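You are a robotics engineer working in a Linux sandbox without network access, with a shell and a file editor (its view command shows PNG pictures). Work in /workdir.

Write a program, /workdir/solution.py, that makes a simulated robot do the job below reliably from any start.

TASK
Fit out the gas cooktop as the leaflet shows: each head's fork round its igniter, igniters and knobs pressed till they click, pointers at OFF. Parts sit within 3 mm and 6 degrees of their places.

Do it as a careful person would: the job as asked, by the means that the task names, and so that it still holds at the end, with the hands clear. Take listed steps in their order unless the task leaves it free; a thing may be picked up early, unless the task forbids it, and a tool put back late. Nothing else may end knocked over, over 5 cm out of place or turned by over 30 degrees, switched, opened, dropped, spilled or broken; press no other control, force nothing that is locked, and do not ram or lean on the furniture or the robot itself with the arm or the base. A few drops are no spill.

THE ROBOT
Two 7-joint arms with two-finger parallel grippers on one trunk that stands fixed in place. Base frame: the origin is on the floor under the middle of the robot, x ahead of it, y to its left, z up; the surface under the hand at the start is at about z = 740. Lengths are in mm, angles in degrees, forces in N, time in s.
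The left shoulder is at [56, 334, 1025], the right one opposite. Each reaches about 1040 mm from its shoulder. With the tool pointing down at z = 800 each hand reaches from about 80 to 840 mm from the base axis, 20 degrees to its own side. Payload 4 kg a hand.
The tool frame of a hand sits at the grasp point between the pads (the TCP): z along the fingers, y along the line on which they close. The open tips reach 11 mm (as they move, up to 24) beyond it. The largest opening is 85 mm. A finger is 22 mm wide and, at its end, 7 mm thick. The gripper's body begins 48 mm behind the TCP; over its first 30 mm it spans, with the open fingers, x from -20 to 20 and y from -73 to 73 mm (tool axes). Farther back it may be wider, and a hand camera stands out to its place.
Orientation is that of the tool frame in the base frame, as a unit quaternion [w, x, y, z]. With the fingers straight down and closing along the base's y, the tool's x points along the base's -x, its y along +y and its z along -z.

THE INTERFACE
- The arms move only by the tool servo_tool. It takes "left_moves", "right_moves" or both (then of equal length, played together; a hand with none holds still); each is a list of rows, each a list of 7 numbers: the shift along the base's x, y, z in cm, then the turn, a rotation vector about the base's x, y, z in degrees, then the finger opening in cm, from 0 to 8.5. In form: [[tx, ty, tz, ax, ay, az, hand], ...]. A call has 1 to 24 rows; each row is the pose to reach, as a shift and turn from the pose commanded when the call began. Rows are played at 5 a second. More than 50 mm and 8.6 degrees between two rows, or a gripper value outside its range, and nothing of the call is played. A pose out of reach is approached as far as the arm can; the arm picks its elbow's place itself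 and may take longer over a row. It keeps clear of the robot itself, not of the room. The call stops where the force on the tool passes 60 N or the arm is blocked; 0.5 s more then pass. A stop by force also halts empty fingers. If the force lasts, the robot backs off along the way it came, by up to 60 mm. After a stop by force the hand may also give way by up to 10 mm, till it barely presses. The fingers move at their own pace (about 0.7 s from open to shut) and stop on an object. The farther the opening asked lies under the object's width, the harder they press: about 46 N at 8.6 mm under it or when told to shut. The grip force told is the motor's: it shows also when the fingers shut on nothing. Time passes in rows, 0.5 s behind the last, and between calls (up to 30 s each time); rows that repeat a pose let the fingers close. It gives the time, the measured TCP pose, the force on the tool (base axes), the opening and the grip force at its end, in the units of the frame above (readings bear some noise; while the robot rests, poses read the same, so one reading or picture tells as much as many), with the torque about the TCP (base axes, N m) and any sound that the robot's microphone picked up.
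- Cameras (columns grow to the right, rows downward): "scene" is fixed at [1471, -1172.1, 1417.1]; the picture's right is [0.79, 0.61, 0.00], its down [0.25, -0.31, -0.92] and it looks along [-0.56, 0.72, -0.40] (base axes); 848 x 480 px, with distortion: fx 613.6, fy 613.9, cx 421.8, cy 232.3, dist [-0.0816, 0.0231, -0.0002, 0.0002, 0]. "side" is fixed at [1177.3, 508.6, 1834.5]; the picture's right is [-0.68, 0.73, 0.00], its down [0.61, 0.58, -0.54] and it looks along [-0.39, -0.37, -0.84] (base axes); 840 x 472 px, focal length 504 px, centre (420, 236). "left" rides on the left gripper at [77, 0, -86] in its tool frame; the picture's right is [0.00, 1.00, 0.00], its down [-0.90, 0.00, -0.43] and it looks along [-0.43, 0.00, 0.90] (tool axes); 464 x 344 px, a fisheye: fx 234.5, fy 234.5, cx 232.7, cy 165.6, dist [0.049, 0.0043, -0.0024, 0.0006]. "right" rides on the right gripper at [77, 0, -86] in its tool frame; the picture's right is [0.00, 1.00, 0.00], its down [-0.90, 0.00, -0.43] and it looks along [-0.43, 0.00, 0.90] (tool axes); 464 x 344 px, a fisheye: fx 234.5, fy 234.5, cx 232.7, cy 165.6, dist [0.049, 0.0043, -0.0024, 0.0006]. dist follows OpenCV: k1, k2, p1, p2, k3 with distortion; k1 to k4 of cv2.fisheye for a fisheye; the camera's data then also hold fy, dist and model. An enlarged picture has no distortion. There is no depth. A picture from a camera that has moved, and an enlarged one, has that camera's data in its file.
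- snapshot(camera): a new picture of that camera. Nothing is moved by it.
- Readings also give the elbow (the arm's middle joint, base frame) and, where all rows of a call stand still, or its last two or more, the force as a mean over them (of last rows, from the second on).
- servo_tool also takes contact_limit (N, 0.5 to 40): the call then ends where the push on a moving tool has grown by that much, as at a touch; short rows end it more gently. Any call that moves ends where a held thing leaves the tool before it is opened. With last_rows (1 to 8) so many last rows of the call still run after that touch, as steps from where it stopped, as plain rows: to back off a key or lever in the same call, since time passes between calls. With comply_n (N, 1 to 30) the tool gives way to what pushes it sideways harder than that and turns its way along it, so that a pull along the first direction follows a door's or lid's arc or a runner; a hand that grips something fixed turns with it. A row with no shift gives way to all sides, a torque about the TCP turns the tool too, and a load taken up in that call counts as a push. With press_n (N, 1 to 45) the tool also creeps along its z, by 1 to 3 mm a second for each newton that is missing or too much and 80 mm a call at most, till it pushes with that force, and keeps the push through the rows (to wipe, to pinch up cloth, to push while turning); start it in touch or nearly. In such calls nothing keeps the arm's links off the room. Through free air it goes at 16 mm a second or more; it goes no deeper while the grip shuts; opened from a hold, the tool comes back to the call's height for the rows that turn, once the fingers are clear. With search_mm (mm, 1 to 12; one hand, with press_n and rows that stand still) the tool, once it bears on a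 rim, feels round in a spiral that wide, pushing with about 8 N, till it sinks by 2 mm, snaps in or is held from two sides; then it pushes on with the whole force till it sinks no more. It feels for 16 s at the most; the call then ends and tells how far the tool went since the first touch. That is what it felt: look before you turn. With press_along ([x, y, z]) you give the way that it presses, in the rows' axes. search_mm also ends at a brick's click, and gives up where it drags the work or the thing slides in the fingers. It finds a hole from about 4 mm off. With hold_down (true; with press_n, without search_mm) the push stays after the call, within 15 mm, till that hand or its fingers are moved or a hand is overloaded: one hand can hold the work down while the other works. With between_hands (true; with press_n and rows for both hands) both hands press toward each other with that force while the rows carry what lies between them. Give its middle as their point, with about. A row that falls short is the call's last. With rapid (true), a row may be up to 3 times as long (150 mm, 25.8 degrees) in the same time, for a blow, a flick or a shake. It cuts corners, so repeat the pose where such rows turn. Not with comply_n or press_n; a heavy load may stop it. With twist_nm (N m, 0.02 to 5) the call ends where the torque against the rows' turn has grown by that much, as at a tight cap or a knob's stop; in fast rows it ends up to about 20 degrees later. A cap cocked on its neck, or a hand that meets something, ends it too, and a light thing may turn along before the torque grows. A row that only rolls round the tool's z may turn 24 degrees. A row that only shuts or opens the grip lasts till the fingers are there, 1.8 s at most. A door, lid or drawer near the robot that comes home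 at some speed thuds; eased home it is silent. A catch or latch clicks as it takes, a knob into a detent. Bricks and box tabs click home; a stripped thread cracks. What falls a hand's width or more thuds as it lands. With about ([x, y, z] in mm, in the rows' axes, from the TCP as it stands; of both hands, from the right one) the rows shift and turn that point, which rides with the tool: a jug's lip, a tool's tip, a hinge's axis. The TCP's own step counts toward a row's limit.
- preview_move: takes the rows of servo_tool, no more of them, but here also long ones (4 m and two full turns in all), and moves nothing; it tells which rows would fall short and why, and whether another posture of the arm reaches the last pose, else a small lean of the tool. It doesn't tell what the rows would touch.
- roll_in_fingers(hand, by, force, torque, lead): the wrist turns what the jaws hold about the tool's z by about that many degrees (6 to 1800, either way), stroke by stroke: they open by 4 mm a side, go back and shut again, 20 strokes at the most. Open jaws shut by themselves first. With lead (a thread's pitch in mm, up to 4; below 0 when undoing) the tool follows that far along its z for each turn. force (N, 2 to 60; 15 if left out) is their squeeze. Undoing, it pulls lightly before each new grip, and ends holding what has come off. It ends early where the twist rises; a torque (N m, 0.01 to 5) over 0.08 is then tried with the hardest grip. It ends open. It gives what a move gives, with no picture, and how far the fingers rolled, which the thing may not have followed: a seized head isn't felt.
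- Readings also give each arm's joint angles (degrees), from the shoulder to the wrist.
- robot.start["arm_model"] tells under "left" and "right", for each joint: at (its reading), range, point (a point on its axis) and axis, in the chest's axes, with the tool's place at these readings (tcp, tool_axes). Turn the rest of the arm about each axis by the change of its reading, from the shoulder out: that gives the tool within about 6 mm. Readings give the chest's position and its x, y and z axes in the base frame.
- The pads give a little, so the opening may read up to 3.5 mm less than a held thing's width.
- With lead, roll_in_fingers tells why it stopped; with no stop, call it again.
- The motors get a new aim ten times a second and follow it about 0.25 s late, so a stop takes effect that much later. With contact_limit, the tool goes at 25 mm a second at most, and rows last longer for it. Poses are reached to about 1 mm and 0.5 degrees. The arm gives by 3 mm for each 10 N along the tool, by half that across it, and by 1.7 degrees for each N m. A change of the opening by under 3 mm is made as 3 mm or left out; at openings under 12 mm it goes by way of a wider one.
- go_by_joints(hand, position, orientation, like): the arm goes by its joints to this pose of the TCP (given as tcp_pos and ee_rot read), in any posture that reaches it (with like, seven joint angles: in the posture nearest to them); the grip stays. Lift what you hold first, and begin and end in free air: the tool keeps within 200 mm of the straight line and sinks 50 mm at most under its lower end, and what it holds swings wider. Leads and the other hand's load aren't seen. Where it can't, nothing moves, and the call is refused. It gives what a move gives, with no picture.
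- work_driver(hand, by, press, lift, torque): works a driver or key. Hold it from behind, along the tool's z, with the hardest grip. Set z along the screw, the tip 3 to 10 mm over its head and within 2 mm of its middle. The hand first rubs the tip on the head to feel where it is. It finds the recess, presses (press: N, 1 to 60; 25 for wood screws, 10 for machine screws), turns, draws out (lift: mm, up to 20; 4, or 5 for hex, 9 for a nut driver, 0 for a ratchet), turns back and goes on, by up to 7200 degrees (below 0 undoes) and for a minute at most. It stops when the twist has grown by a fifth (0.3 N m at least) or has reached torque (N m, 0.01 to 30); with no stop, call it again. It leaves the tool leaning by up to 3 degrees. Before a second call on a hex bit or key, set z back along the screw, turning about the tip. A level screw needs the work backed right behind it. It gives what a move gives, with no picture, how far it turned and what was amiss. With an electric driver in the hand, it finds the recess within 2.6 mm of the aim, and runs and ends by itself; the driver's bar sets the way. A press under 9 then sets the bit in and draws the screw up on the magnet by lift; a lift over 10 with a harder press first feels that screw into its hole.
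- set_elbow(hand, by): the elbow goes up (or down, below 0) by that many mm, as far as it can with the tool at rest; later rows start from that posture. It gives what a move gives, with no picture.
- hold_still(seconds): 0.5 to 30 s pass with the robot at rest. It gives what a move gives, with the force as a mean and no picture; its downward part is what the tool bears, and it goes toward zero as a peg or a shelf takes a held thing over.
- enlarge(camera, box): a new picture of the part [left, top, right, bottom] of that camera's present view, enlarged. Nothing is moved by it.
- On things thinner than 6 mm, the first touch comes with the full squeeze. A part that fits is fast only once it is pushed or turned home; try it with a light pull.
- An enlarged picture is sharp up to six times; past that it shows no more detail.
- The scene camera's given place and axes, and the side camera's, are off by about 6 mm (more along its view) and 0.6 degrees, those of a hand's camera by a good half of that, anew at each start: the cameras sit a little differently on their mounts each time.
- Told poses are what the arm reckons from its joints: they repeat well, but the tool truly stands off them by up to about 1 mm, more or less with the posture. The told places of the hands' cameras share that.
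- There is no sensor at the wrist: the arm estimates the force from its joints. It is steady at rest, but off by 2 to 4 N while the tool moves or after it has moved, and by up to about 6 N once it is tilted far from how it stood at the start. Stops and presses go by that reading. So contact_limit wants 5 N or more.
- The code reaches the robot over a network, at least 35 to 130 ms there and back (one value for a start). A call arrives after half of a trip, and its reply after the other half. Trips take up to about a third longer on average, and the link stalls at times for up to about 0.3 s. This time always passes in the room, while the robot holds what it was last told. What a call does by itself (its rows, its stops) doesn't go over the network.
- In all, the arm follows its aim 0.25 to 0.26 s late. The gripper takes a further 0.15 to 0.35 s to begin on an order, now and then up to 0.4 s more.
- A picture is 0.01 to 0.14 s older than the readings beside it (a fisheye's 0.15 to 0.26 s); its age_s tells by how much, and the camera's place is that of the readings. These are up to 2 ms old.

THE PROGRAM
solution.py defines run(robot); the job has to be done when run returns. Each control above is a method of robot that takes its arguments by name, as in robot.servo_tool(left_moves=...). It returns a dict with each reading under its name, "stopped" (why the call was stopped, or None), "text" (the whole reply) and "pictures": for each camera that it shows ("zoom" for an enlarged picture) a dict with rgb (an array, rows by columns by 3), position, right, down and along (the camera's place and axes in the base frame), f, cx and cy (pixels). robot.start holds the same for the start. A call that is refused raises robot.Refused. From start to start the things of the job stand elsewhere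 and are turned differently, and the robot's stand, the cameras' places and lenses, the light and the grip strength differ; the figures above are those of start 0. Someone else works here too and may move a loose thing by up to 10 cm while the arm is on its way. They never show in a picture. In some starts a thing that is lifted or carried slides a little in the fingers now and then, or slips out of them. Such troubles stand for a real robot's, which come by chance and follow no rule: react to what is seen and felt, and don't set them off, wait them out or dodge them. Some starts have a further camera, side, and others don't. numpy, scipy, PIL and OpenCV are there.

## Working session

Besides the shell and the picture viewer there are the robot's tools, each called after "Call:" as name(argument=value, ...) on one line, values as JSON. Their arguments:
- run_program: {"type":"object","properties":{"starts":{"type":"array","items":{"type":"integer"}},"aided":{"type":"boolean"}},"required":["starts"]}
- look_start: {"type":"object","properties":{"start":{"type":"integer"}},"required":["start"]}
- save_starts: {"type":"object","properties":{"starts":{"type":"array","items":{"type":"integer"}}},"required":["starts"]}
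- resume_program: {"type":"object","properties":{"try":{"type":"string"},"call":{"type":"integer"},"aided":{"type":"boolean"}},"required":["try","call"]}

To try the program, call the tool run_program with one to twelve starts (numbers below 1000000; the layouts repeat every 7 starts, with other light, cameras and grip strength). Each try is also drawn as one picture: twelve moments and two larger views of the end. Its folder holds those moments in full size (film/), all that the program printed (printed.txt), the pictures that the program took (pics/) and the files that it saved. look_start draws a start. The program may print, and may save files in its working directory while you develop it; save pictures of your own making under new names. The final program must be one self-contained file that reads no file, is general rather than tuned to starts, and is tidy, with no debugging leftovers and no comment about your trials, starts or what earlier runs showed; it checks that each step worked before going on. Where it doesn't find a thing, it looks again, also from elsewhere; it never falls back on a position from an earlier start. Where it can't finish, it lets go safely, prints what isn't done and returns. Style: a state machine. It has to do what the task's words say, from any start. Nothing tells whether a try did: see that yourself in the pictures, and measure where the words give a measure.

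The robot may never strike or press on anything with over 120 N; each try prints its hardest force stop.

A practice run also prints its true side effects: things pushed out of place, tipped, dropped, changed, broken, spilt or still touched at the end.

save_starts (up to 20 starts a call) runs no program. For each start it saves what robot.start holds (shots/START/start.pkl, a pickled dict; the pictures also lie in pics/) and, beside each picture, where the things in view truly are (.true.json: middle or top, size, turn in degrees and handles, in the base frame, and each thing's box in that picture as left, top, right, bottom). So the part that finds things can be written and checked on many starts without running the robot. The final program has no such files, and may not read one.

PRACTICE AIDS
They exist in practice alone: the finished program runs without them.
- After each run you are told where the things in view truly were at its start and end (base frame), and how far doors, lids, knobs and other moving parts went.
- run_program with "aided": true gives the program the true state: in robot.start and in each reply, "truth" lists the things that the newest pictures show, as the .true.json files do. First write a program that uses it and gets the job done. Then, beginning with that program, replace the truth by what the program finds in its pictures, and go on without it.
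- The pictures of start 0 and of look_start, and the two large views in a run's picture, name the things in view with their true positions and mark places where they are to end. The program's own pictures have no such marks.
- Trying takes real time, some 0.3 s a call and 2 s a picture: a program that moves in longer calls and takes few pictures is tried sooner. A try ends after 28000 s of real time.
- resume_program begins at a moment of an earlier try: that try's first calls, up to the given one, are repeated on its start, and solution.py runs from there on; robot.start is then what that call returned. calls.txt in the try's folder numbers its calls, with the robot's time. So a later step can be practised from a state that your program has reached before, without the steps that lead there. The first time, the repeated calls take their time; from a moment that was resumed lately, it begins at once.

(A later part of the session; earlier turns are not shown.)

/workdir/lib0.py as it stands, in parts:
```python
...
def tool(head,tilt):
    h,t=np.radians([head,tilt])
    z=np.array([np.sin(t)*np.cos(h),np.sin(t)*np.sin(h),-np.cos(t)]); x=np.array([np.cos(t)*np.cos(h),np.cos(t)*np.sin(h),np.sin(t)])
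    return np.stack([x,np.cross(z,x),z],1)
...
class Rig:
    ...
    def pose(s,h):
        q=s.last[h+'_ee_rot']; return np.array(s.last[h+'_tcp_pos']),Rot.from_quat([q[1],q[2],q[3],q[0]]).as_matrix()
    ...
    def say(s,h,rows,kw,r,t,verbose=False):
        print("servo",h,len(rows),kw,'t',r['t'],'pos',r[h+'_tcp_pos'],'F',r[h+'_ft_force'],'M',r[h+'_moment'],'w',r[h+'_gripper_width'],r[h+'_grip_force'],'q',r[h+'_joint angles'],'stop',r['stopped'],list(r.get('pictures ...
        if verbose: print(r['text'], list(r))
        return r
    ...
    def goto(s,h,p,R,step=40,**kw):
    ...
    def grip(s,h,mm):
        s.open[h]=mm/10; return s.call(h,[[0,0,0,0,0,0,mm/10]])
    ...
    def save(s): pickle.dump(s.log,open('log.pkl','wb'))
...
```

View /workdir/v/a.png

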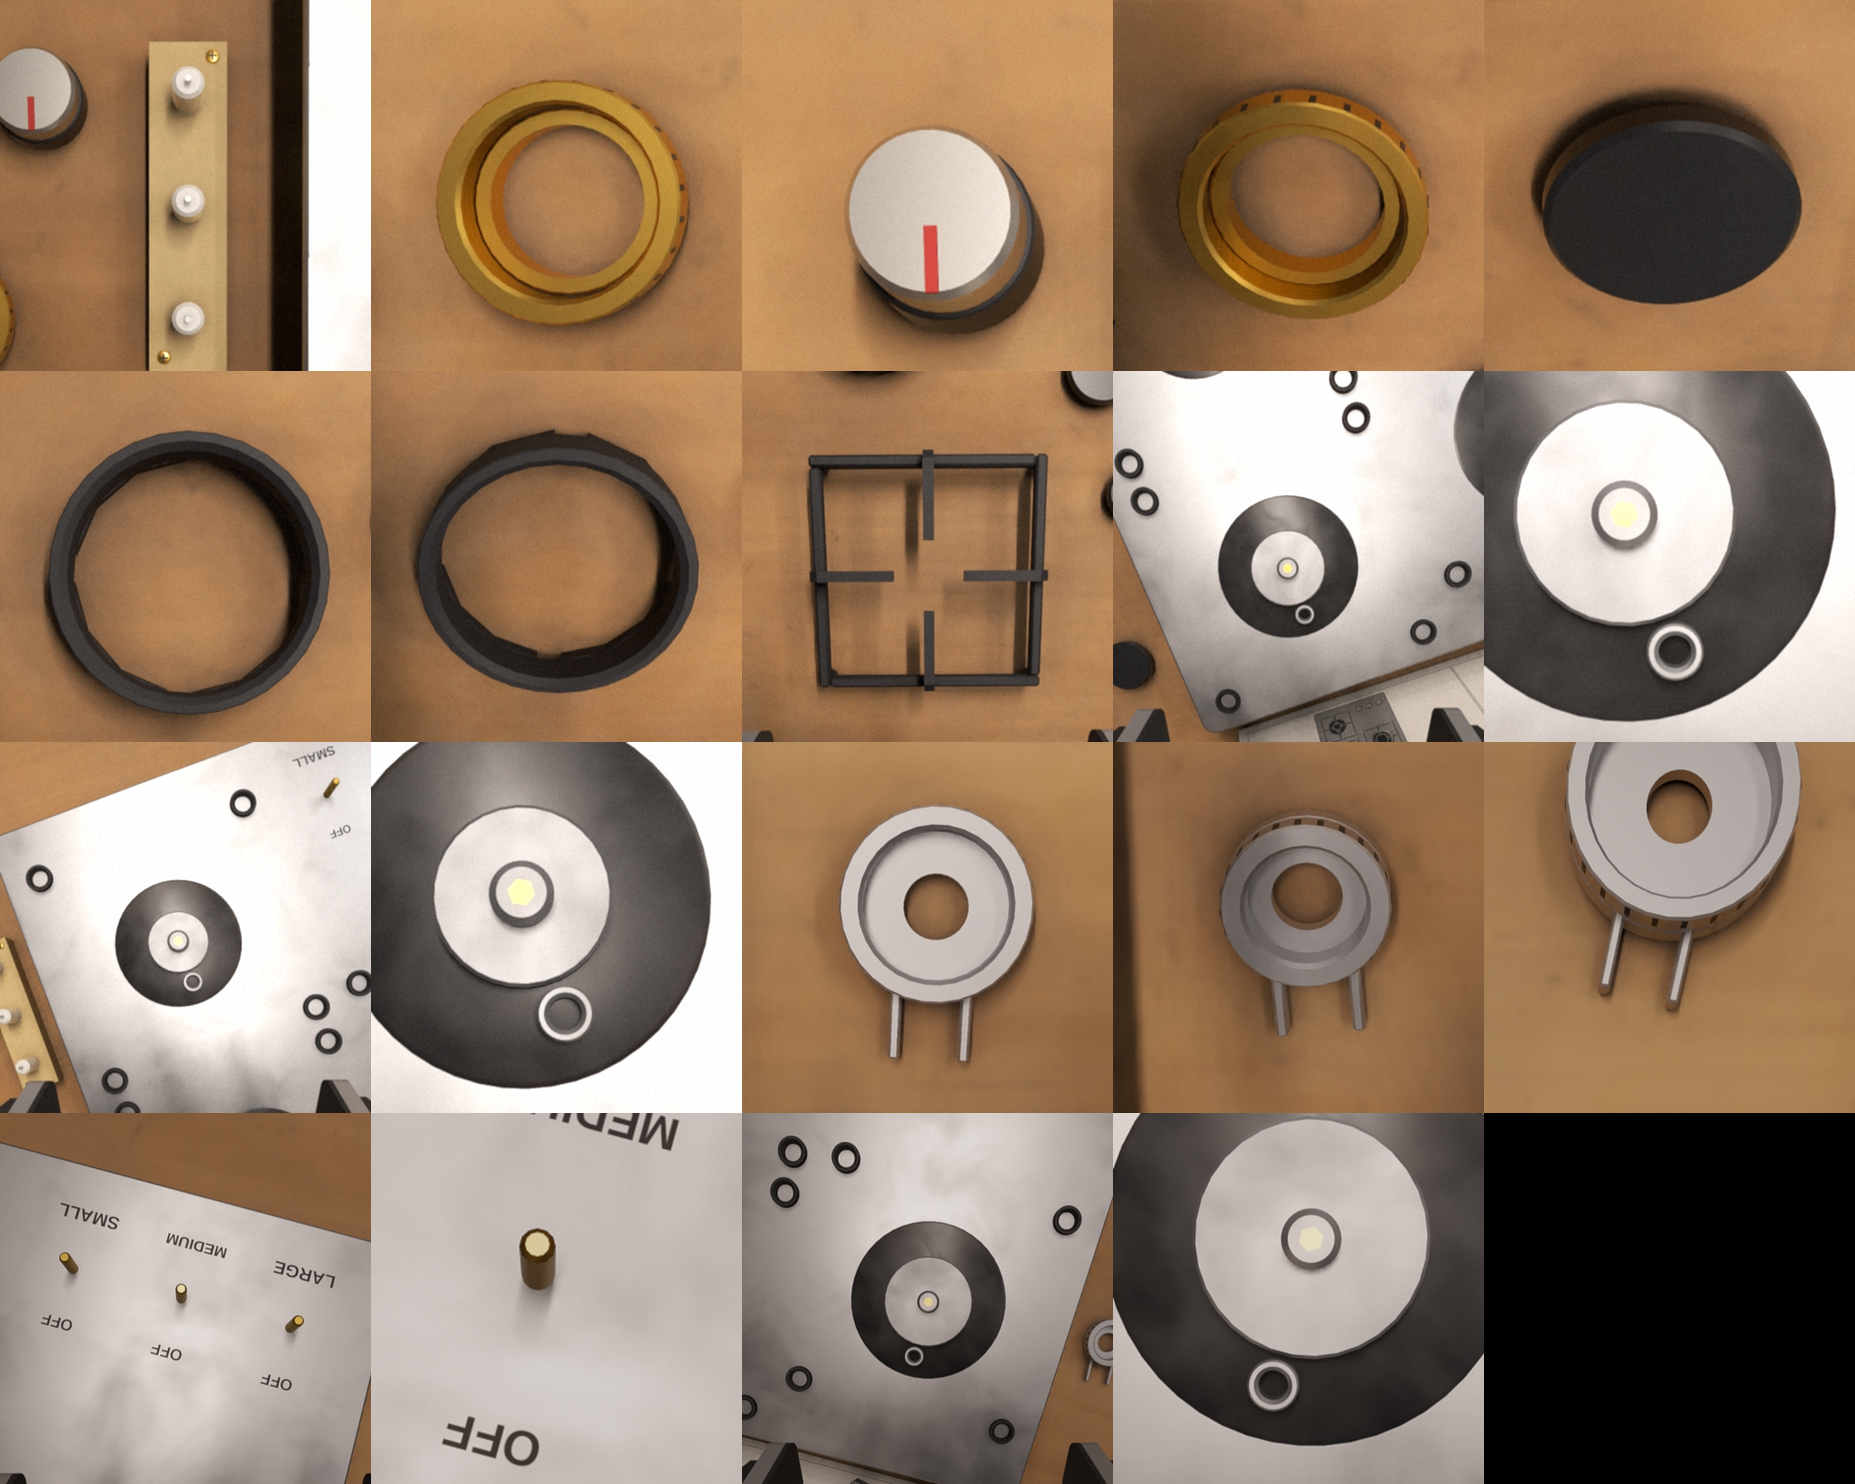

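View /workdir/v/b.png

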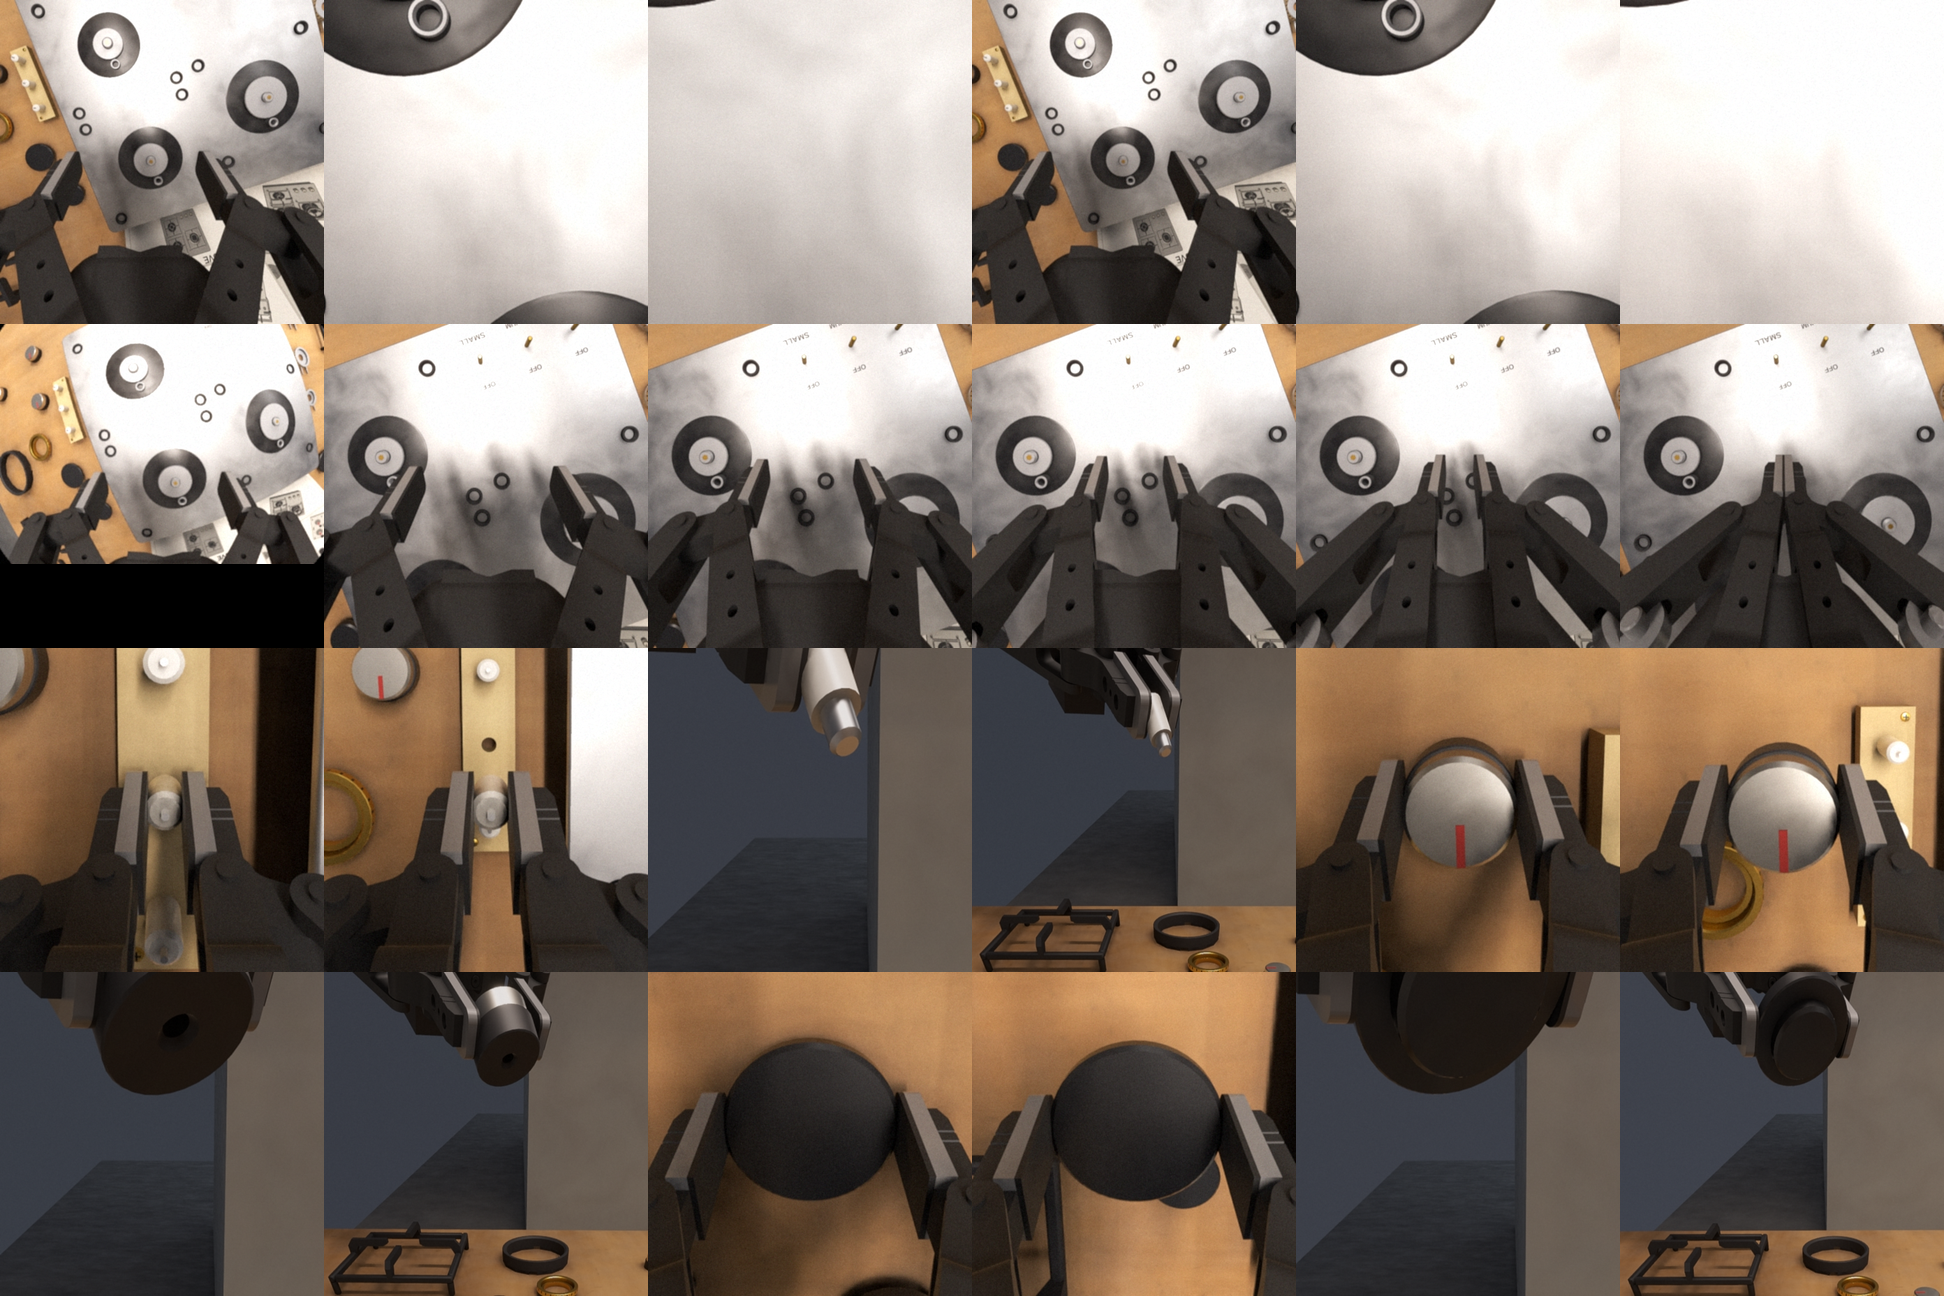

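```bash
cd /workdir && python3 -c "
import pickle,numpy as np
for s in range(14):
    d=pickle.load(open(f'shots/{s}/start.pkl','rb'))
    P=d['pictures']
    print(s,d['chest position'],d['left_tcp_pos'],d['right_tcp_pos'],np.round(P['scene']['position']),P['scene']['f'],P['left']['f'],P['left']['cx'],P['left']['cy'],P['right']['f'],P['left']['dist'],P['left']['rgb'].shape, P['scene'].get('model'))
print({k:v for k,v in P['left'].items() if k!='rgb'}); print(d['arm_model']['left']); print(list(d))
for s in range(7):
    d=pickle.load(open(f'shots/{s}/start.pkl','rb')); print(d['left_joint angles'],d['right_joint angles'],d['left_ee_rot'],d['right_ee_rot'])
L=pickle.load(open('runs/005_start1/log.pkl','rb')); print({k:v for k,v in L[7].items() if k!='rgb'})
"
cat > t.py <<'EOF'
def run(robot):
    g=Rig(robot)
    def still(t=0.5): g.last=robot.hold_still(seconds=t)
    def keep(h,p,name):
        p=dict(p); p['tcp']=g.pose(h); p['hand']=h; p['name']=name; p['w']=g.last[h+'_gripper_width']; p['q']=g.last[h+'_joint angles']; g.log.append(p)
    def tile(h,box,name): keep(h,robot.enlarge(camera=h,box=box)['pictures']['zoom'],name)
    def snap(h,name): keep(h,robot.snapshot(camera=h)['pictures'][h],name)
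    def flip(h,p,R):
        x=Rot.from_matrix(R).as_quat()
        g.last=robot.go_by_joints(hand=h,position=p,orientation=[float(x[3]),*map(float,x[:3])],like=[-22,26,-27,69,12,87,-3]); g.say(h,[],'joints',g.last,time.time())
    try:
        for k,p in robot.start['pictures'].items():
            p=dict(p); p['name']='start_'+k; p['hand']=k
            if k in('left','right'): p['tcp']=g.pose(k); p['w']=85.
            g.log.append(p)
        for h,s in (('left',1),('right',-1)):
            p,R=g.pose(h)
            if p[2]<1070: g.goto(h,[p[0],p[1],1080],R)
            flip(h,[540,s*430,1060],tool(0,10))
        for h,s in (('left',1),('right',-1)):
            still()
            for w in (85,40,0):
                if w<85: g.grip(h,w); still()
                tile(h,[112,130,352,370-26],'pads')
                if w==85: tile(h,[90,180,210,300],'padL'); tile(h,[255,180,375,300],'padR')
            g.grip(h,85)
            for x,y,hd,t,name in ((540,430,0,10,'side'),(720,430,0,20,'side'),(600,90,-20,10,'top'),(640,140,-65,25,'top'),(640,60,35,5,'top'),(400,450,0,5,'side')):
                g.goto(h,[x,s*y,1060 if name=='side' else 1030],tool(s*hd,t)); still()
                snap(h,name+'_raw'); tile(h,[92,0,372,280],name)
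                if name=='top' and hd==-20: tile(h,[112,130,352,344],'pads_top')
    finally: g.save()
EOF
cat lib0.py t.py > solution.py
```

```text
0 [0.0, -0.2, 1024.8] [451.3, 303.3, 1084.8] [431.3, -160.1, 1087.3] [ 1471. -1172.  1417.] 613.6 234.5 232.7 165.6 234.5 [ 0.049   0.0043 -0.0024  0.0006] (344, 464, 3) radial
1 [0.1, 0.0, 1024.6] [451.4, 302.1, 1096.4] [434.5, -150.0, 1088.1] [ 1639. -1013.  1379.] 613.6 234.5 232.7 165.6 234.5 [ 0.049   0.0043 -0.0024  0.0006] (344, 464, 3) radial
2 [0.1, 0.1, 1024.7] [479.2, 256.9, 1041.8] [429.1, -166.2, 1069.2] [1413. -721. 1344.] 584.7 234.5 232.7 165.6 234.5 [ 0.049   0.0043 -0.0024  0.0006] (344, 464, 3) radial
3 [0.0, 0.1, 1024.9] [451.7, 301.9, 1097.1] [507.0, -195.7, 1040.9] [1349. -813. 1379.] 576.6 234.5 232.7 165.6 234.5 [ 0.049   0.0043 -0.0024  0.0006] (344, 464, 3) radial
4 [-0.1, 0.2, 1024.6] [503.0, 365.5, 1001.2] [442.5, -124.5, 1083.0] [  977. -1058.  1138.] 613.6 234.5 232.7 165.6 234.5 [ 0.049   0.0043 -0.0024  0.0006] (344, 464, 3) radial
5 [-0.1, 0.1, 1024.8] [462.3, 286.5, 1038.4] [515.2, -170.9, 1002.8] [1259. -929. 1187.] 608.5 234.5 232.7 165.6 234.5 [ 0.049   0.0043 -0.0024  0.0006] (344, 464, 3) radial
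6 [-0.1, -0.1, 1024.9] [407.2, 213.3, 1092.5] [443.6, -119.4, 1086.6] [ 1588. -1069.  1432.] 613.6 234.5 232.7 165.6 234.5 [ 0.049   0.0043 -0.0024  0.0006] (344, 464, 3) radial
7 [-0.1, -0.0, 1024.9] [278.0, 598.7, 1103.4] [510.1, -188.6, 1027.3] [1262. -948. 1222.] 580.1 234.5 232.7 165.6 234.5 [ 0.049   0.0043 -0.0024  0.0006] (344, 464, 3) radial
8 [-0.0, -0.1, 1024.9] [402.7, 222.3, 1089.7] [438.2, -138.7, 1066.4] [1205. -900. 1327.] 537.1 234.5 232.7 165.6 234.5 [ 0.049   0.0043 -0.0024  0.0006] (344, 464, 3) radial
9 [-0.0, 0.0, 1024.7] [473.7, 267.6, 1081.1] [510.8, -186.8, 1037.4] [1378. 1122. 1482.] 613.6 234.5 232.7 165.6 234.5 [ 0.049   0.0043 -0.0024  0.0006] (344, 464, 3) radial
10 [-0.0, 0.1, 1024.7] [461.3, 287.9, 1096.6] [518.3, -163.1, 1034.7] [1239. -908. 1336.] 577.3 234.5 232.7 165.6 234.5 [ 0.049   0.0043 -0.0024  0.0006] (344, 464, 3) radial
11 [0.2, 0.1, 1024.7] [393.8, 237.7, 1101.8] [516.3, -169.9, 1009.5] [1438. -791. 1234.] 606.8 234.5 232.7 165.6 234.5 [ 0.049   0.0043 -0.0024  0.0006] (344, 464, 3) radial
12 [-0.0, -0.0, 1024.6] [481.8, 250.8, 1067.0] [451.9, -84.2, 1044.1] [1326. -905. 1108.] 598.6 234.5 232.7 165.6 234.5 [ 0.049   0.0043 -0.0024  0.0006] (344, 464, 3) radial
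13 [-0.1, 0.1, 1024.9] [278.6, 601.9, 1075.6] [529.1, -122.8, 1029.6] [ 1494. -1101.  1523.] 613.6 234.5 232.7 165.6 234.5 [ 0.049   0.0043 -0.0024  0.0006] (344, 464, 3) radial
{'position': array([ 201.6,  601.8, 1160.5]), 'right': array([ 7.e-04,  1.e+00, -2.e-03]), 'down': array([9.028e-01, 1.000e-04, 4.300e-01]), 'along': array([ 0.43  , -0.0022, -0.9028]), 'f': 234.5, 'cx': 232.7, 'cy': 165.6, 'fy': 234.5, 'dist': array([ 0.049 ,  0.0043, -0.0024,  0.0006]), 'model': 'fisheye', 'age_s': 0.228}
{'at': [-49.61, 5.43, 2.03, 95.28, -0.21, 79.31, -128.35], 'range': [[-175.0, 175.0], [-126.0, 126.0], [-175.0, 175.0], [2.0, 145.0], [-175.0, 175.0], [-117.0, 117.0], [-175.0, 175.0]], 'point': [[60.0, 330.0, -128.4], [55.9, 333.5, 0.0], [64.0, 352.8, 209.4], [81.9, 364.0, 418.8], [213.9, 520.7, 380.1], [278.6, 602.2, 360.4], [278.7, 602.0, 192.9]], 'axis': [[0.0, 0.0, -1.0], [-0.7617, 0.6479, 0.0], [0.0613, 0.0721, 0.9955], [-0.784, 0.6207, 0.0033], [0.6094, 0.7707, -0.1859], [-0.7844, 0.6202, -0.0002], [-0.0001, -0.0005, -1.0]], 'slides': [False, False, False, False, False, False, False], 'tcp': [278.7, 602.0, 50.9], 'tool_axes': [[-1.0, -0.0004, 0.0001], [-0.0004, 1.0, -0.0005], [-0.0001, -0.0005, -1.0]]}
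['stopped', 'text', 't', 'left_tcp_pos', 'left_ee_rot', 'left_ft_force', 'left_moment', 'left_gripper_width', 'left_grip_force', 'left_joint angles', 'left_elbow', 'right_tcp_pos', 'right_ee_rot', 'right_ft_force', 'right_moment', 'right_gripper_width', 'right_grip_force', 'right_joint angles', 'right_elbow', 'chest position', 'chest axes', 'pictures', 'arm_model']
[-46.2, 30.2, -81.9, 85.4, 29.9, 89.8, 145.4] [-7.6, 18.2, -44.9, 82.6, 12.8, 84.4, 142.9] [0.001, -0.001, 1.0, 0.0] [0.0, 0.0, 1.0, 0.0]
[-20.7, 13.4, -32.0, 84.1, 7.1, 84.6, 168.8] [-3.0, 18.4, -40.4, 81.2, 11.9, 84.7, 143.0] [0.0, 0.0, 1.0, 0.0] [0.0, 0.0, 1.0, 0.0]
[-8.6, 18.7, -25.4, 86.8, 8.2, 76.4, 162.4] [-8.9, 18.0, -44.9, 86.2, 12.8, 81.0, 143.3] [0.0, 0.0, 1.0, 0.0] [0.0, 0.001, 1.0, 0.0]
[-42.7, 23.4, -69.7, 83.3, 21.7, 88.3, 153.9] [-12.8, 29.7, -49.1, 78.4, 22.2, 81.8, 144.3] [0.0, 0.0, 1.0, -0.001] [0.001, 0.0, 1.0, 0.0]
[21.9, 23.1, 38.6, 90.4, -14.9, 71.8, -160.8] [6.8, 19.6, -31.0, 78.8, 9.9, 84.3, 142.7] [0.0, 0.0, 1.0, 0.0] [0.0, 0.001, 1.0, 0.001]
[-40.1, 29.8, -72.5, 90.3, 28.7, 81.1, 145.2] [-7.3, 32.3, -44.7, 80.3, 22.8, 76.6, 141.9] [0.001, -0.001, 1.0, 0.0] [0.0, -0.001, 1.0, 0.0]
[-10.8, 9.9, -35.1, 89.0, 5.8, 82.9, 155.4] [7.9, 20.1, -30.7, 77.4, 10.2, 85.4, 142.1] [0.001, 0.001, 1.0, 0.0] [-0.001, -0.001, 1.0, -0.001]
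{'position': array([ 730.4,  -11. , 1009.2]), 'right': array([-3.388e-01, -9.409e-01,  1.000e-04]), 'down': array([-0.9408,  0.3388,  0.0056]), 'along': array([-0.0053,  0.0018, -1.    ]), 'f': 251.1, 'cx': 233.3, 'cy': 151.0, 'age_s': 0.23, 'tcp': (array([6.997e+02, 1.000e-01, 9.000e+02]), array([[ 0.85117393, -0.34091071,  0.39910252],
       [-0.30921484, -0.94009489, -0.1435541 ],
       [ 0.42413337, -0.00121892, -0.90559892]])), 'hand': 'left', 'name': 'fing85'}
```

Call:
run_program(starts=[0,1,2,3,4,5,6,7,8,9,10,11])

```text
start 0: the program ran to its end; ended at 73 s after 74 calls; force stops 0; side effects: none; picture: runs/007_start0/film.png
truly, at the start (base frame, mm): gas cooktop middle [657.0, -15.0, 772.0], turned 88.0 degrees; large burner head middle [782.0, -295.0, 746.0], turned 94.0 degrees; large burner cap middle [490.0, -304.0, 746.0], turned 82.0 degrees; pan grate middle [820.0, -466.0, 766.0], turned 65.0 degrees; medium burner head middle [683.0, -296.0, 746.0], turned 101.0 degrees; medium burner cap middle [635.0, 284.0, 746.0], turned 75.0 degrees; pan grate middle [552.0, -503.0, 766.0], turned 100.0 degrees; small burner head middle [577.0, -328.0, 746.0], turned 95.0 degrees; small burner cap middle [484.0, 268.0, 746.0], turned 57.0 degrees; pan grate middle [510.0, 477.0, 766.0], turned 102.0 degrees; flame ring middle [725.0, 337.0, 747.0], turned 86.0 degrees; wok ring middle [696.0, 563.0, 752.0], turned 89.0 degrees; igniter middle [785.0, 275.0, 763.0], turned 90.0 degrees; burner knob middle [868.0, 309.0, 752.0], turned 93.0 degrees; igniter middle [740.0, 275.0, 763.0], turned 90.0 degrees; burner knob middle [903.0, 394.0, 752.0], turned 86.0 degrees
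truly, at the end (base frame, mm): gas cooktop middle [657.0, -15.0, 772.0], turned 88.0 degrees; large burner head middle [782.0, -295.0, 746.0], turned 94.0 degrees; large burner cap middle [490.0, -304.0, 746.0], turned 82.0 degrees; pan grate middle [820.0, -466.0, 766.0], turned 65.0 degrees; medium burner head middle [683.0, -296.0, 746.0], turned 101.0 degrees; medium burner cap middle [635.0, 284.0, 746.0], turned 75.0 degrees; pan grate middle [552.0, -503.0, 766.0], turned 100.0 degrees; small burner head middle [577.0, -328.0, 746.0], turned 95.0 degrees; small burner cap middle [484.0, 268.0, 746.0], turned 57.0 degrees; pan grate middle [510.0, 477.0, 766.0], turned 102.0 degrees; flame ring middle [725.0, 337.0, 747.0], turned 86.0 degrees; wok ring middle [696.0, 563.0, 752.0], turned 89.0 degrees; igniter middle [785.0, 275.0, 763.0], turned 90.0 degrees; burner knob middle [868.0, 309.0, 752.0], turned 93.0 degrees; igniter middle [740.0, 275.0, 763.0], turned 90.0 degrees; burner knob middle [903.0, 394.0, 752.0], turned 86.0 degrees
0.5  0.2] [ 0.   -0.14 -0.11]
servo left 7 {} t 34.5 pos [640.6, 140.6, 1030.7] F [1.1, 0.5, 0.2] M [-0.07, 0.0, -0.17] w 85.2 0.1 q [-18.7, 42.3, -54.7, 69.2, 18.1, 63.9, 38.0] stop None [] real 1.1
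   err [0.6 0.6 0.7] [-0.07  0.27  0.03]
servo left 14 {} t 39.1 pos [638.5, 59.6, 1029.3] F [0.9, 1.4, -0.9] M [-0.12, 0.1, -0.06] w 85.2 0.0 q [22.2, 49.2, -17.1, 35.5, 17.6, 94.6, -66.5] stop None [] real 2.0
   err [-1.5 -0.4 -0.7] [ 0.08  0.1  -0.16]
servo left 13 {} t 43.5 pos [400.9, 449.7, 1060.3] F [1.9, 1.0, -1.8] M [-0.19, 0.27, -0.18] w 85.2 0.0 q [-37.7, 5.1, -18.0, 99.1, -0.3, 71.6, 20.1] stop None [] real 1.7
   err [ 0.9 -0.3  0.3] [-0.22  0.07 -0.24]
servo right 1 {} t 47.1 pos [540.2, -430.3, 1060.1] F [-1.0, -0.4, -0.8] M [0.22, -0.44, -0.07] w 40.0 0.0 q [-36.4, 21.4, -33.8, 82.1, 11.4, 70.2, 2.4] stop None [] real 0.7
servo right 1 {} t 49.6 pos [540.2, -430.2, 1060.1] F [-0.9, -0.3, -0.8] M [0.21, -0.43, -0.07] w 0.0 37.0 q [-36.4, 21.4, -33.8, 82.1, 11.4, 70.2, 2.4] stop None [] real 0.8
servo right 1 {} t 52.4 pos [540.2, -430.2, 1060.1] F [-0.9, -0.3, -0.7] M [0.22, -0.43, -0.07] w 85.2 0.1 q [-36.4, 21.4, -33.8, 82.1, 11.4, 70.2, 2.4] stop None [] real 1.0
servo right 2 {} t 53.4 pos [540.2, -430.2, 1060.1] F [-0.9, -0.3, -0.7] M [0.22, -0.42, -0.07] w 85.2 0.0 q [-36.4, 21.4, -33.8, 82.1, 11.4, 70.2, 2.4] stop None [] real 0.5
   err [ 0.2 -0.2  0.1] [0.   0.13 0.  ]
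servo right 6 {} t 56.2 pos [719.9, -429.2, 1059.6] F [-0.9, 0.1, -0.9] M [0.02, -0.33, 0.0] w 85.2 0.1 q [-23.1, 39.1, -28.9, 55.6, 17.6, 69.0, -0.4] stop None [] real 1.0
   err [-0.1  0.8 -0.4] [ 0.25 -0.15 -0.07]
servo right 11 {} t 60.3 pos [599.5, -90.0, 1029.6] F [0.1, -0.5, -1.1] M [0.1, -0.06, -0.03] w 85.2 0.0 q [7.5, 36.3, -33.6, 65.0, 22.6, 74.4, -18.2] stop None [] real 1.5
   err [-0.5  0.  -0.4] [-0.12 -0.16  0.21]
servo right 7 {} t 63.5 pos [640.8, -140.5, 1030.1] F [-1.1, 0.8, 0.2] M [-0.12, -0.1, -0.12] w 85.2 0.1 q [-18.9, 42.3, -55.0, 69.6, 18.5, 63.6, 37.7] stop None [] real 1.0
   err [ 0.8 -0.5  0.1] [ 0.1   0.02 -0.08]
servo right 14 {} t 68.0 pos [639.7, -59.7, 1030.2] F [-0.4, 0.1, -1.0] M [-0.12, -0.14, -0.04] w 85.2 0.0 q [22.2, 49.5, -17.4, 34.9, 17.9, 95.0, -66.6] stop None [] real 1.6
   err [-0.3  0.3  0.2] [-0.18  0.13 -0.07]
servo right 13 {} t 72.3 pos [400.3, -450.0, 1060.3] F [0.1, 0.7, -0.1] M [-0.13, -0.2, -0.17] w 85.2 0.2 q [-37.4, 4.8, -17.7, 99.4, -0.2, 71.3, 19.6] stop None [] real 1.6
   err [0.3 0.  0.3] [ 0.01 -0.04 -0.23]

start 1: the program ran to its end; ended at 76 s after 74 calls; force stops 0; side effects: none; picture: runs/007_start1/film.png
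truly, at the start (base frame, mm): gas cooktop middle [655.0, 12.0, 772.0], turned 90.0 degrees; large burner head middle [805.0, -306.0, 746.0], turned 78.0 degrees; large burner cap middle [412.0, -279.0, 746.0], turned 80.0 degrees; pan grate middle [769.0, -488.0, 766.0], turned 79.0 degrees; medium burner head middle [682.0, -275.0, 746.0], turned 87.0 degrees; medium burner cap middle [608.0, 322.0, 746.0], turned 74.0 degrees; pan grate middle [478.0, -460.0, 766.0], turned 98.0 degrees; small burner head middle [581.0, -260.0, 746.0], turned 95.0 degrees; small burner cap middle [514.0, 290.0, 746.0], turned 106.0 degrees; pan grate middle [450.0, 458.0, 766.0], turned 90.0 degrees; flame ring middle [693.0, 380.0, 747.0], turned 97.0 degrees; wok ring middle [664.0, 495.0, 752.0], turned 85.0 degrees; igniter middle [785.0, 275.0, 763.0], turned 90.0 degrees; burner knob middle [909.0, 331.0, 752.0], turned 88.0 degrees; igniter middle [740.0, 275.0, 763.0], turned 90.0 degrees; burner knob middle [786.0, 337.0, 752.0], turned 92.0 degrees
truly, at the end (base frame, mm): gas cooktop middle [655.0, 12.0, 772.0], turned 90.0 degrees; large burner head middle [805.0, -306.0, 746.0], turned 78.0 degrees; large burner cap middle [412.0, -279.0, 746.0], turned 80.0 degrees; pan grate middle [769.0, -488.0, 766.0], turned 79.0 degrees; medium burner head middle [682.0, -275.0, 746.0], turned 87.0 degrees; medium burner cap middle [608.0, 322.0, 746.0], turned 74.0 degrees; pan grate middle [478.0, -460.0, 766.0], turned 98.0 degrees; small burner head middle [581.0, -260.0, 746.0], turned 95.0 degrees; small burner cap middle [514.0, 290.0, 746.0], turned 106.0 degrees; pan grate middle [450.0, 458.0, 766.0], turned 90.0 degrees; flame ring middle [693.0, 380.0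, 747.0], turned 97.0 degrees; wok ring middle [664.0, 495.0, 752.0], turned 85.0 degrees; igniter middle [785.0, 275.0, 763.0], turned 90.0 degrees; burner knob middle [909.0, 331.0, 752.0], turned 88.0 degrees; igniter middle [740.0, 275.0, 763.0], turned 90.0 degrees; burner knob middle [786.0, 337.0, 752.0], turned 92.0 degrees
 0.2 -0.6  0.2] [0.02 0.09 0.11]
servo left 7 {} t 36.2 pos [640.2, 140.7, 1029.7] F [-0.1, -1.5, 0.7] M [0.25, -0.13, 0.08] w 85.1 0.1 q [-18.8, 41.9, -54.2, 70.0, 17.8, 63.0, 38.4] stop None [] real 1.0
   err [ 0.2  0.7 -0.3] [-0.11 -0.3  -0.18]
servo left 14 {} t 40.8 pos [639.4, 59.8, 1029.6] F [0.6, 0.1, 0.3] M [-0.03, -0.2, -0.12] w 85.1 0.0 q [22.4, 49.2, -16.4, 35.4, 17.1, 94.5, -66.3] stop None [] real 1.9
   err [-0.6 -0.2 -0.4] [ 0.11 -0.01 -0.05]
servo left 13 {} t 45.1 pos [400.2, 450.0, 1060.3] F [-0.4, -0.8, -0.4] M [0.09, -0.26, -0.03] w 85.1 0.2 q [-36.7, 4.8, -17.0, 99.4, -0.2, 71.3, 19.9] stop None [] real 1.6
   err [0.2 0.  0.3] [ 0.11 -0.04  0.  ]
servo right 1 {} t 48.9 pos [539.8, -430.0, 1059.9] F [0.0, 1.1, -0.8] M [-0.28, -0.04, -0.06] w 40.0 0.0 q [-36.0, 21.2, -33.3, 82.3, 11.4, 70.0, 2.6] stop None [] real 0.7
servo right 1 {} t 51.4 pos [539.8, -430.0, 1059.9] F [0.1, 1.2, -0.8] M [-0.3, -0.03, -0.07] w 0.0 30.9 q [-36.0, 21.2, -33.3, 82.3, 11.4, 70.0, 2.6] stop None [] real 0.7
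servo right 1 {} t 54.2 pos [539.8, -430.1, 1059.9] F [0.0, 1.3, -0.8] M [-0.3, -0.04, -0.06] w 85.1 0.1 q [-36.0, 21.2, -33.3, 82.3, 11.4, 70.0, 2.6] stop None [] real 2.7
servo right 2 {} t 55.2 pos [539.8, -430.2, 1059.8] F [0.3, 2.4, 0.1] M [-0.4, -0.01, -0.04] w 85.1 0.1 q [-36.5, 21.3, -33.5, 82.1, 10.7, 70.1, 3.1] stop None [] real 0.5
   err [-0.2 -0.2 -0.2] [0.46 0.13 0.04]
servo right 6 {} t 58.1 pos [720.8, -429.2, 1060.4] F [-0.7, 0.9, 0.9] M [-0.38, -0.11, -0.11] w 85.1 0.1 q [-23.3, 39.2, -30.0, 55.4, 19.0, 69.1, -1.1] stop None [] real 0.9
   err [0.8 0.8 0.4] [-0.21 -0.17 -0.15]
servo right 11 {} t 62.2 pos [599.8, -90.1, 1029.5] F [-0.5, 0.3, -0.6] M [-0.19, -0.19, 0.06] w 85.1 0.1 q [7.6, 36.4, -33.2, 64.7, 22.0, 74.5, -18.1] stop None [] real 1.5
   err [-0.2 -0.1 -0.5] [ 0.09  0.11 -0.1 ]
servo right 7 {} t 65.5 pos [640.2, -140.4, 1030.3] F [-0.1, -0.9, 0.8] M [-0.07, -0.05, 0.08] w 85.1 0.1 q [-19.1, 42.2, -55.2, 69.9, 18.7, 63.2, 37.6] stop None [] real 1.0
   err [ 0.2 -0.4  0.3] [ 0.14 -0.25 -0.07]
servo right 14 {} t 70.1 pos [639.5, -59.8, 1029.4] F [0.4, -0.5, 0.8] M [0.0, 0.03, -0.09] w 85.1 0.1 q [22.4, 49.1, -15.9, 35.5, 16.5, 94.4, -66.5] stop None [] real 1.6
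   err [-0.5  0.2 -0.6] [ 0.15  0.02 -0.31]
servo right 13 {} t 74.4 pos [400.3, -450.1, 1060.3] F [-0.5, 0.0, 0.0] M [-0.04, -0.09, -0.05] w 85.1 0.1 q [-36.4, 4.8, -16.4, 99.4, -0.5, 71.3, 20.4] stop None [] real 1.6
   err [ 0.3 -0.1  0.3] [ 0.1  -0.04  0.23]

start 2: the program ran to its end; ended at 77 s after 76 calls; force stops 0; side effects: none; picture: runs/007_start2/film.png
truly, at the start (base frame, mm): gas cooktop middle [666.0, -10.0, 772.0], turned 90.0 degrees; large burner head middle [783.0, -316.0, 746.0], turned 81.0 degrees; large burner cap middle [419.0, -288.0, 746.0], turned 97.0 degrees; pan grate middle [779.0, -477.0, 766.0], turned 79.0 degrees; medium burner head middle [679.0, -315.0, 746.0], turned 83.0 degrees; medium burner cap middle [631.0, 280.0, 746.0], turned 82.0 degrees; pan grate middle [478.0, -443.0, 766.0], turned 96.0 degrees; small burner head middle [564.0, -283.0, 746.0], turned 104.0 degrees; small burner cap middle [454.0, 258.0, 746.0], turned 91.0 degrees; pan grate middle [484.0, 453.0, 766.0], turned 93.0 degrees; flame ring middle [707.0, 362.0, 747.0], turned 88.0 degrees; wok ring middle [696.0, 489.0, 752.0], turned 96.0 degrees; igniter middle [785.0, 275.0, 763.0], turned 90.0 degrees; burner knob middle [914.0, 274.0, 752.0], turned 81.0 degrees; igniter middle [740.0, 275.0, 763.0], turned 90.0 degrees; burner knob middle [857.0, 432.0, 752.0], turned 88.0 degrees
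truly, at the end (base frame, mm): gas cooktop middle [666.0, -10.0, 772.0], turned 90.0 degrees; large burner head middle [783.0, -316.0, 746.0], turned 81.0 degrees; large burner cap middle [419.0, -288.0, 746.0], turned 97.0 degrees; pan grate middle [779.0, -477.0, 766.0], turned 79.0 degrees; medium burner head middle [679.0, -315.0, 746.0], turned 83.0 degrees; medium burner cap middle [631.0, 280.0, 746.0], turned 82.0 degrees; pan grate middle [478.0, -443.0, 766.0], turned 96.0 degrees; small burner head middle [564.0, -283.0, 746.0], turned 104.0 degrees; small burner cap middle [454.0, 258.0, 746.0], turned 91.0 degrees; pan grate middle [484.0, 453.0, 766.0], turned 93.0 degrees; flame ring middle [707.0, 362.0, 747.0], turned 88.0 degrees; wok ring middle [696.0, 489.0, 752.0], turned 96.0 degrees; igniter middle [785.0, 275.0, 763.0], turned 90.0 degrees; burner knob middle [914.0, 274.0, 752.0], turned 81.0 degrees; igniter middle [740.0, 275.0, 763.0], turned 90.0 degrees; burner knob middle [857.0, 432.0, 752.0], turned 88.0 degrees

   err [-0.8 -0.8  0.6] [-0.16 -0.22  0.22]
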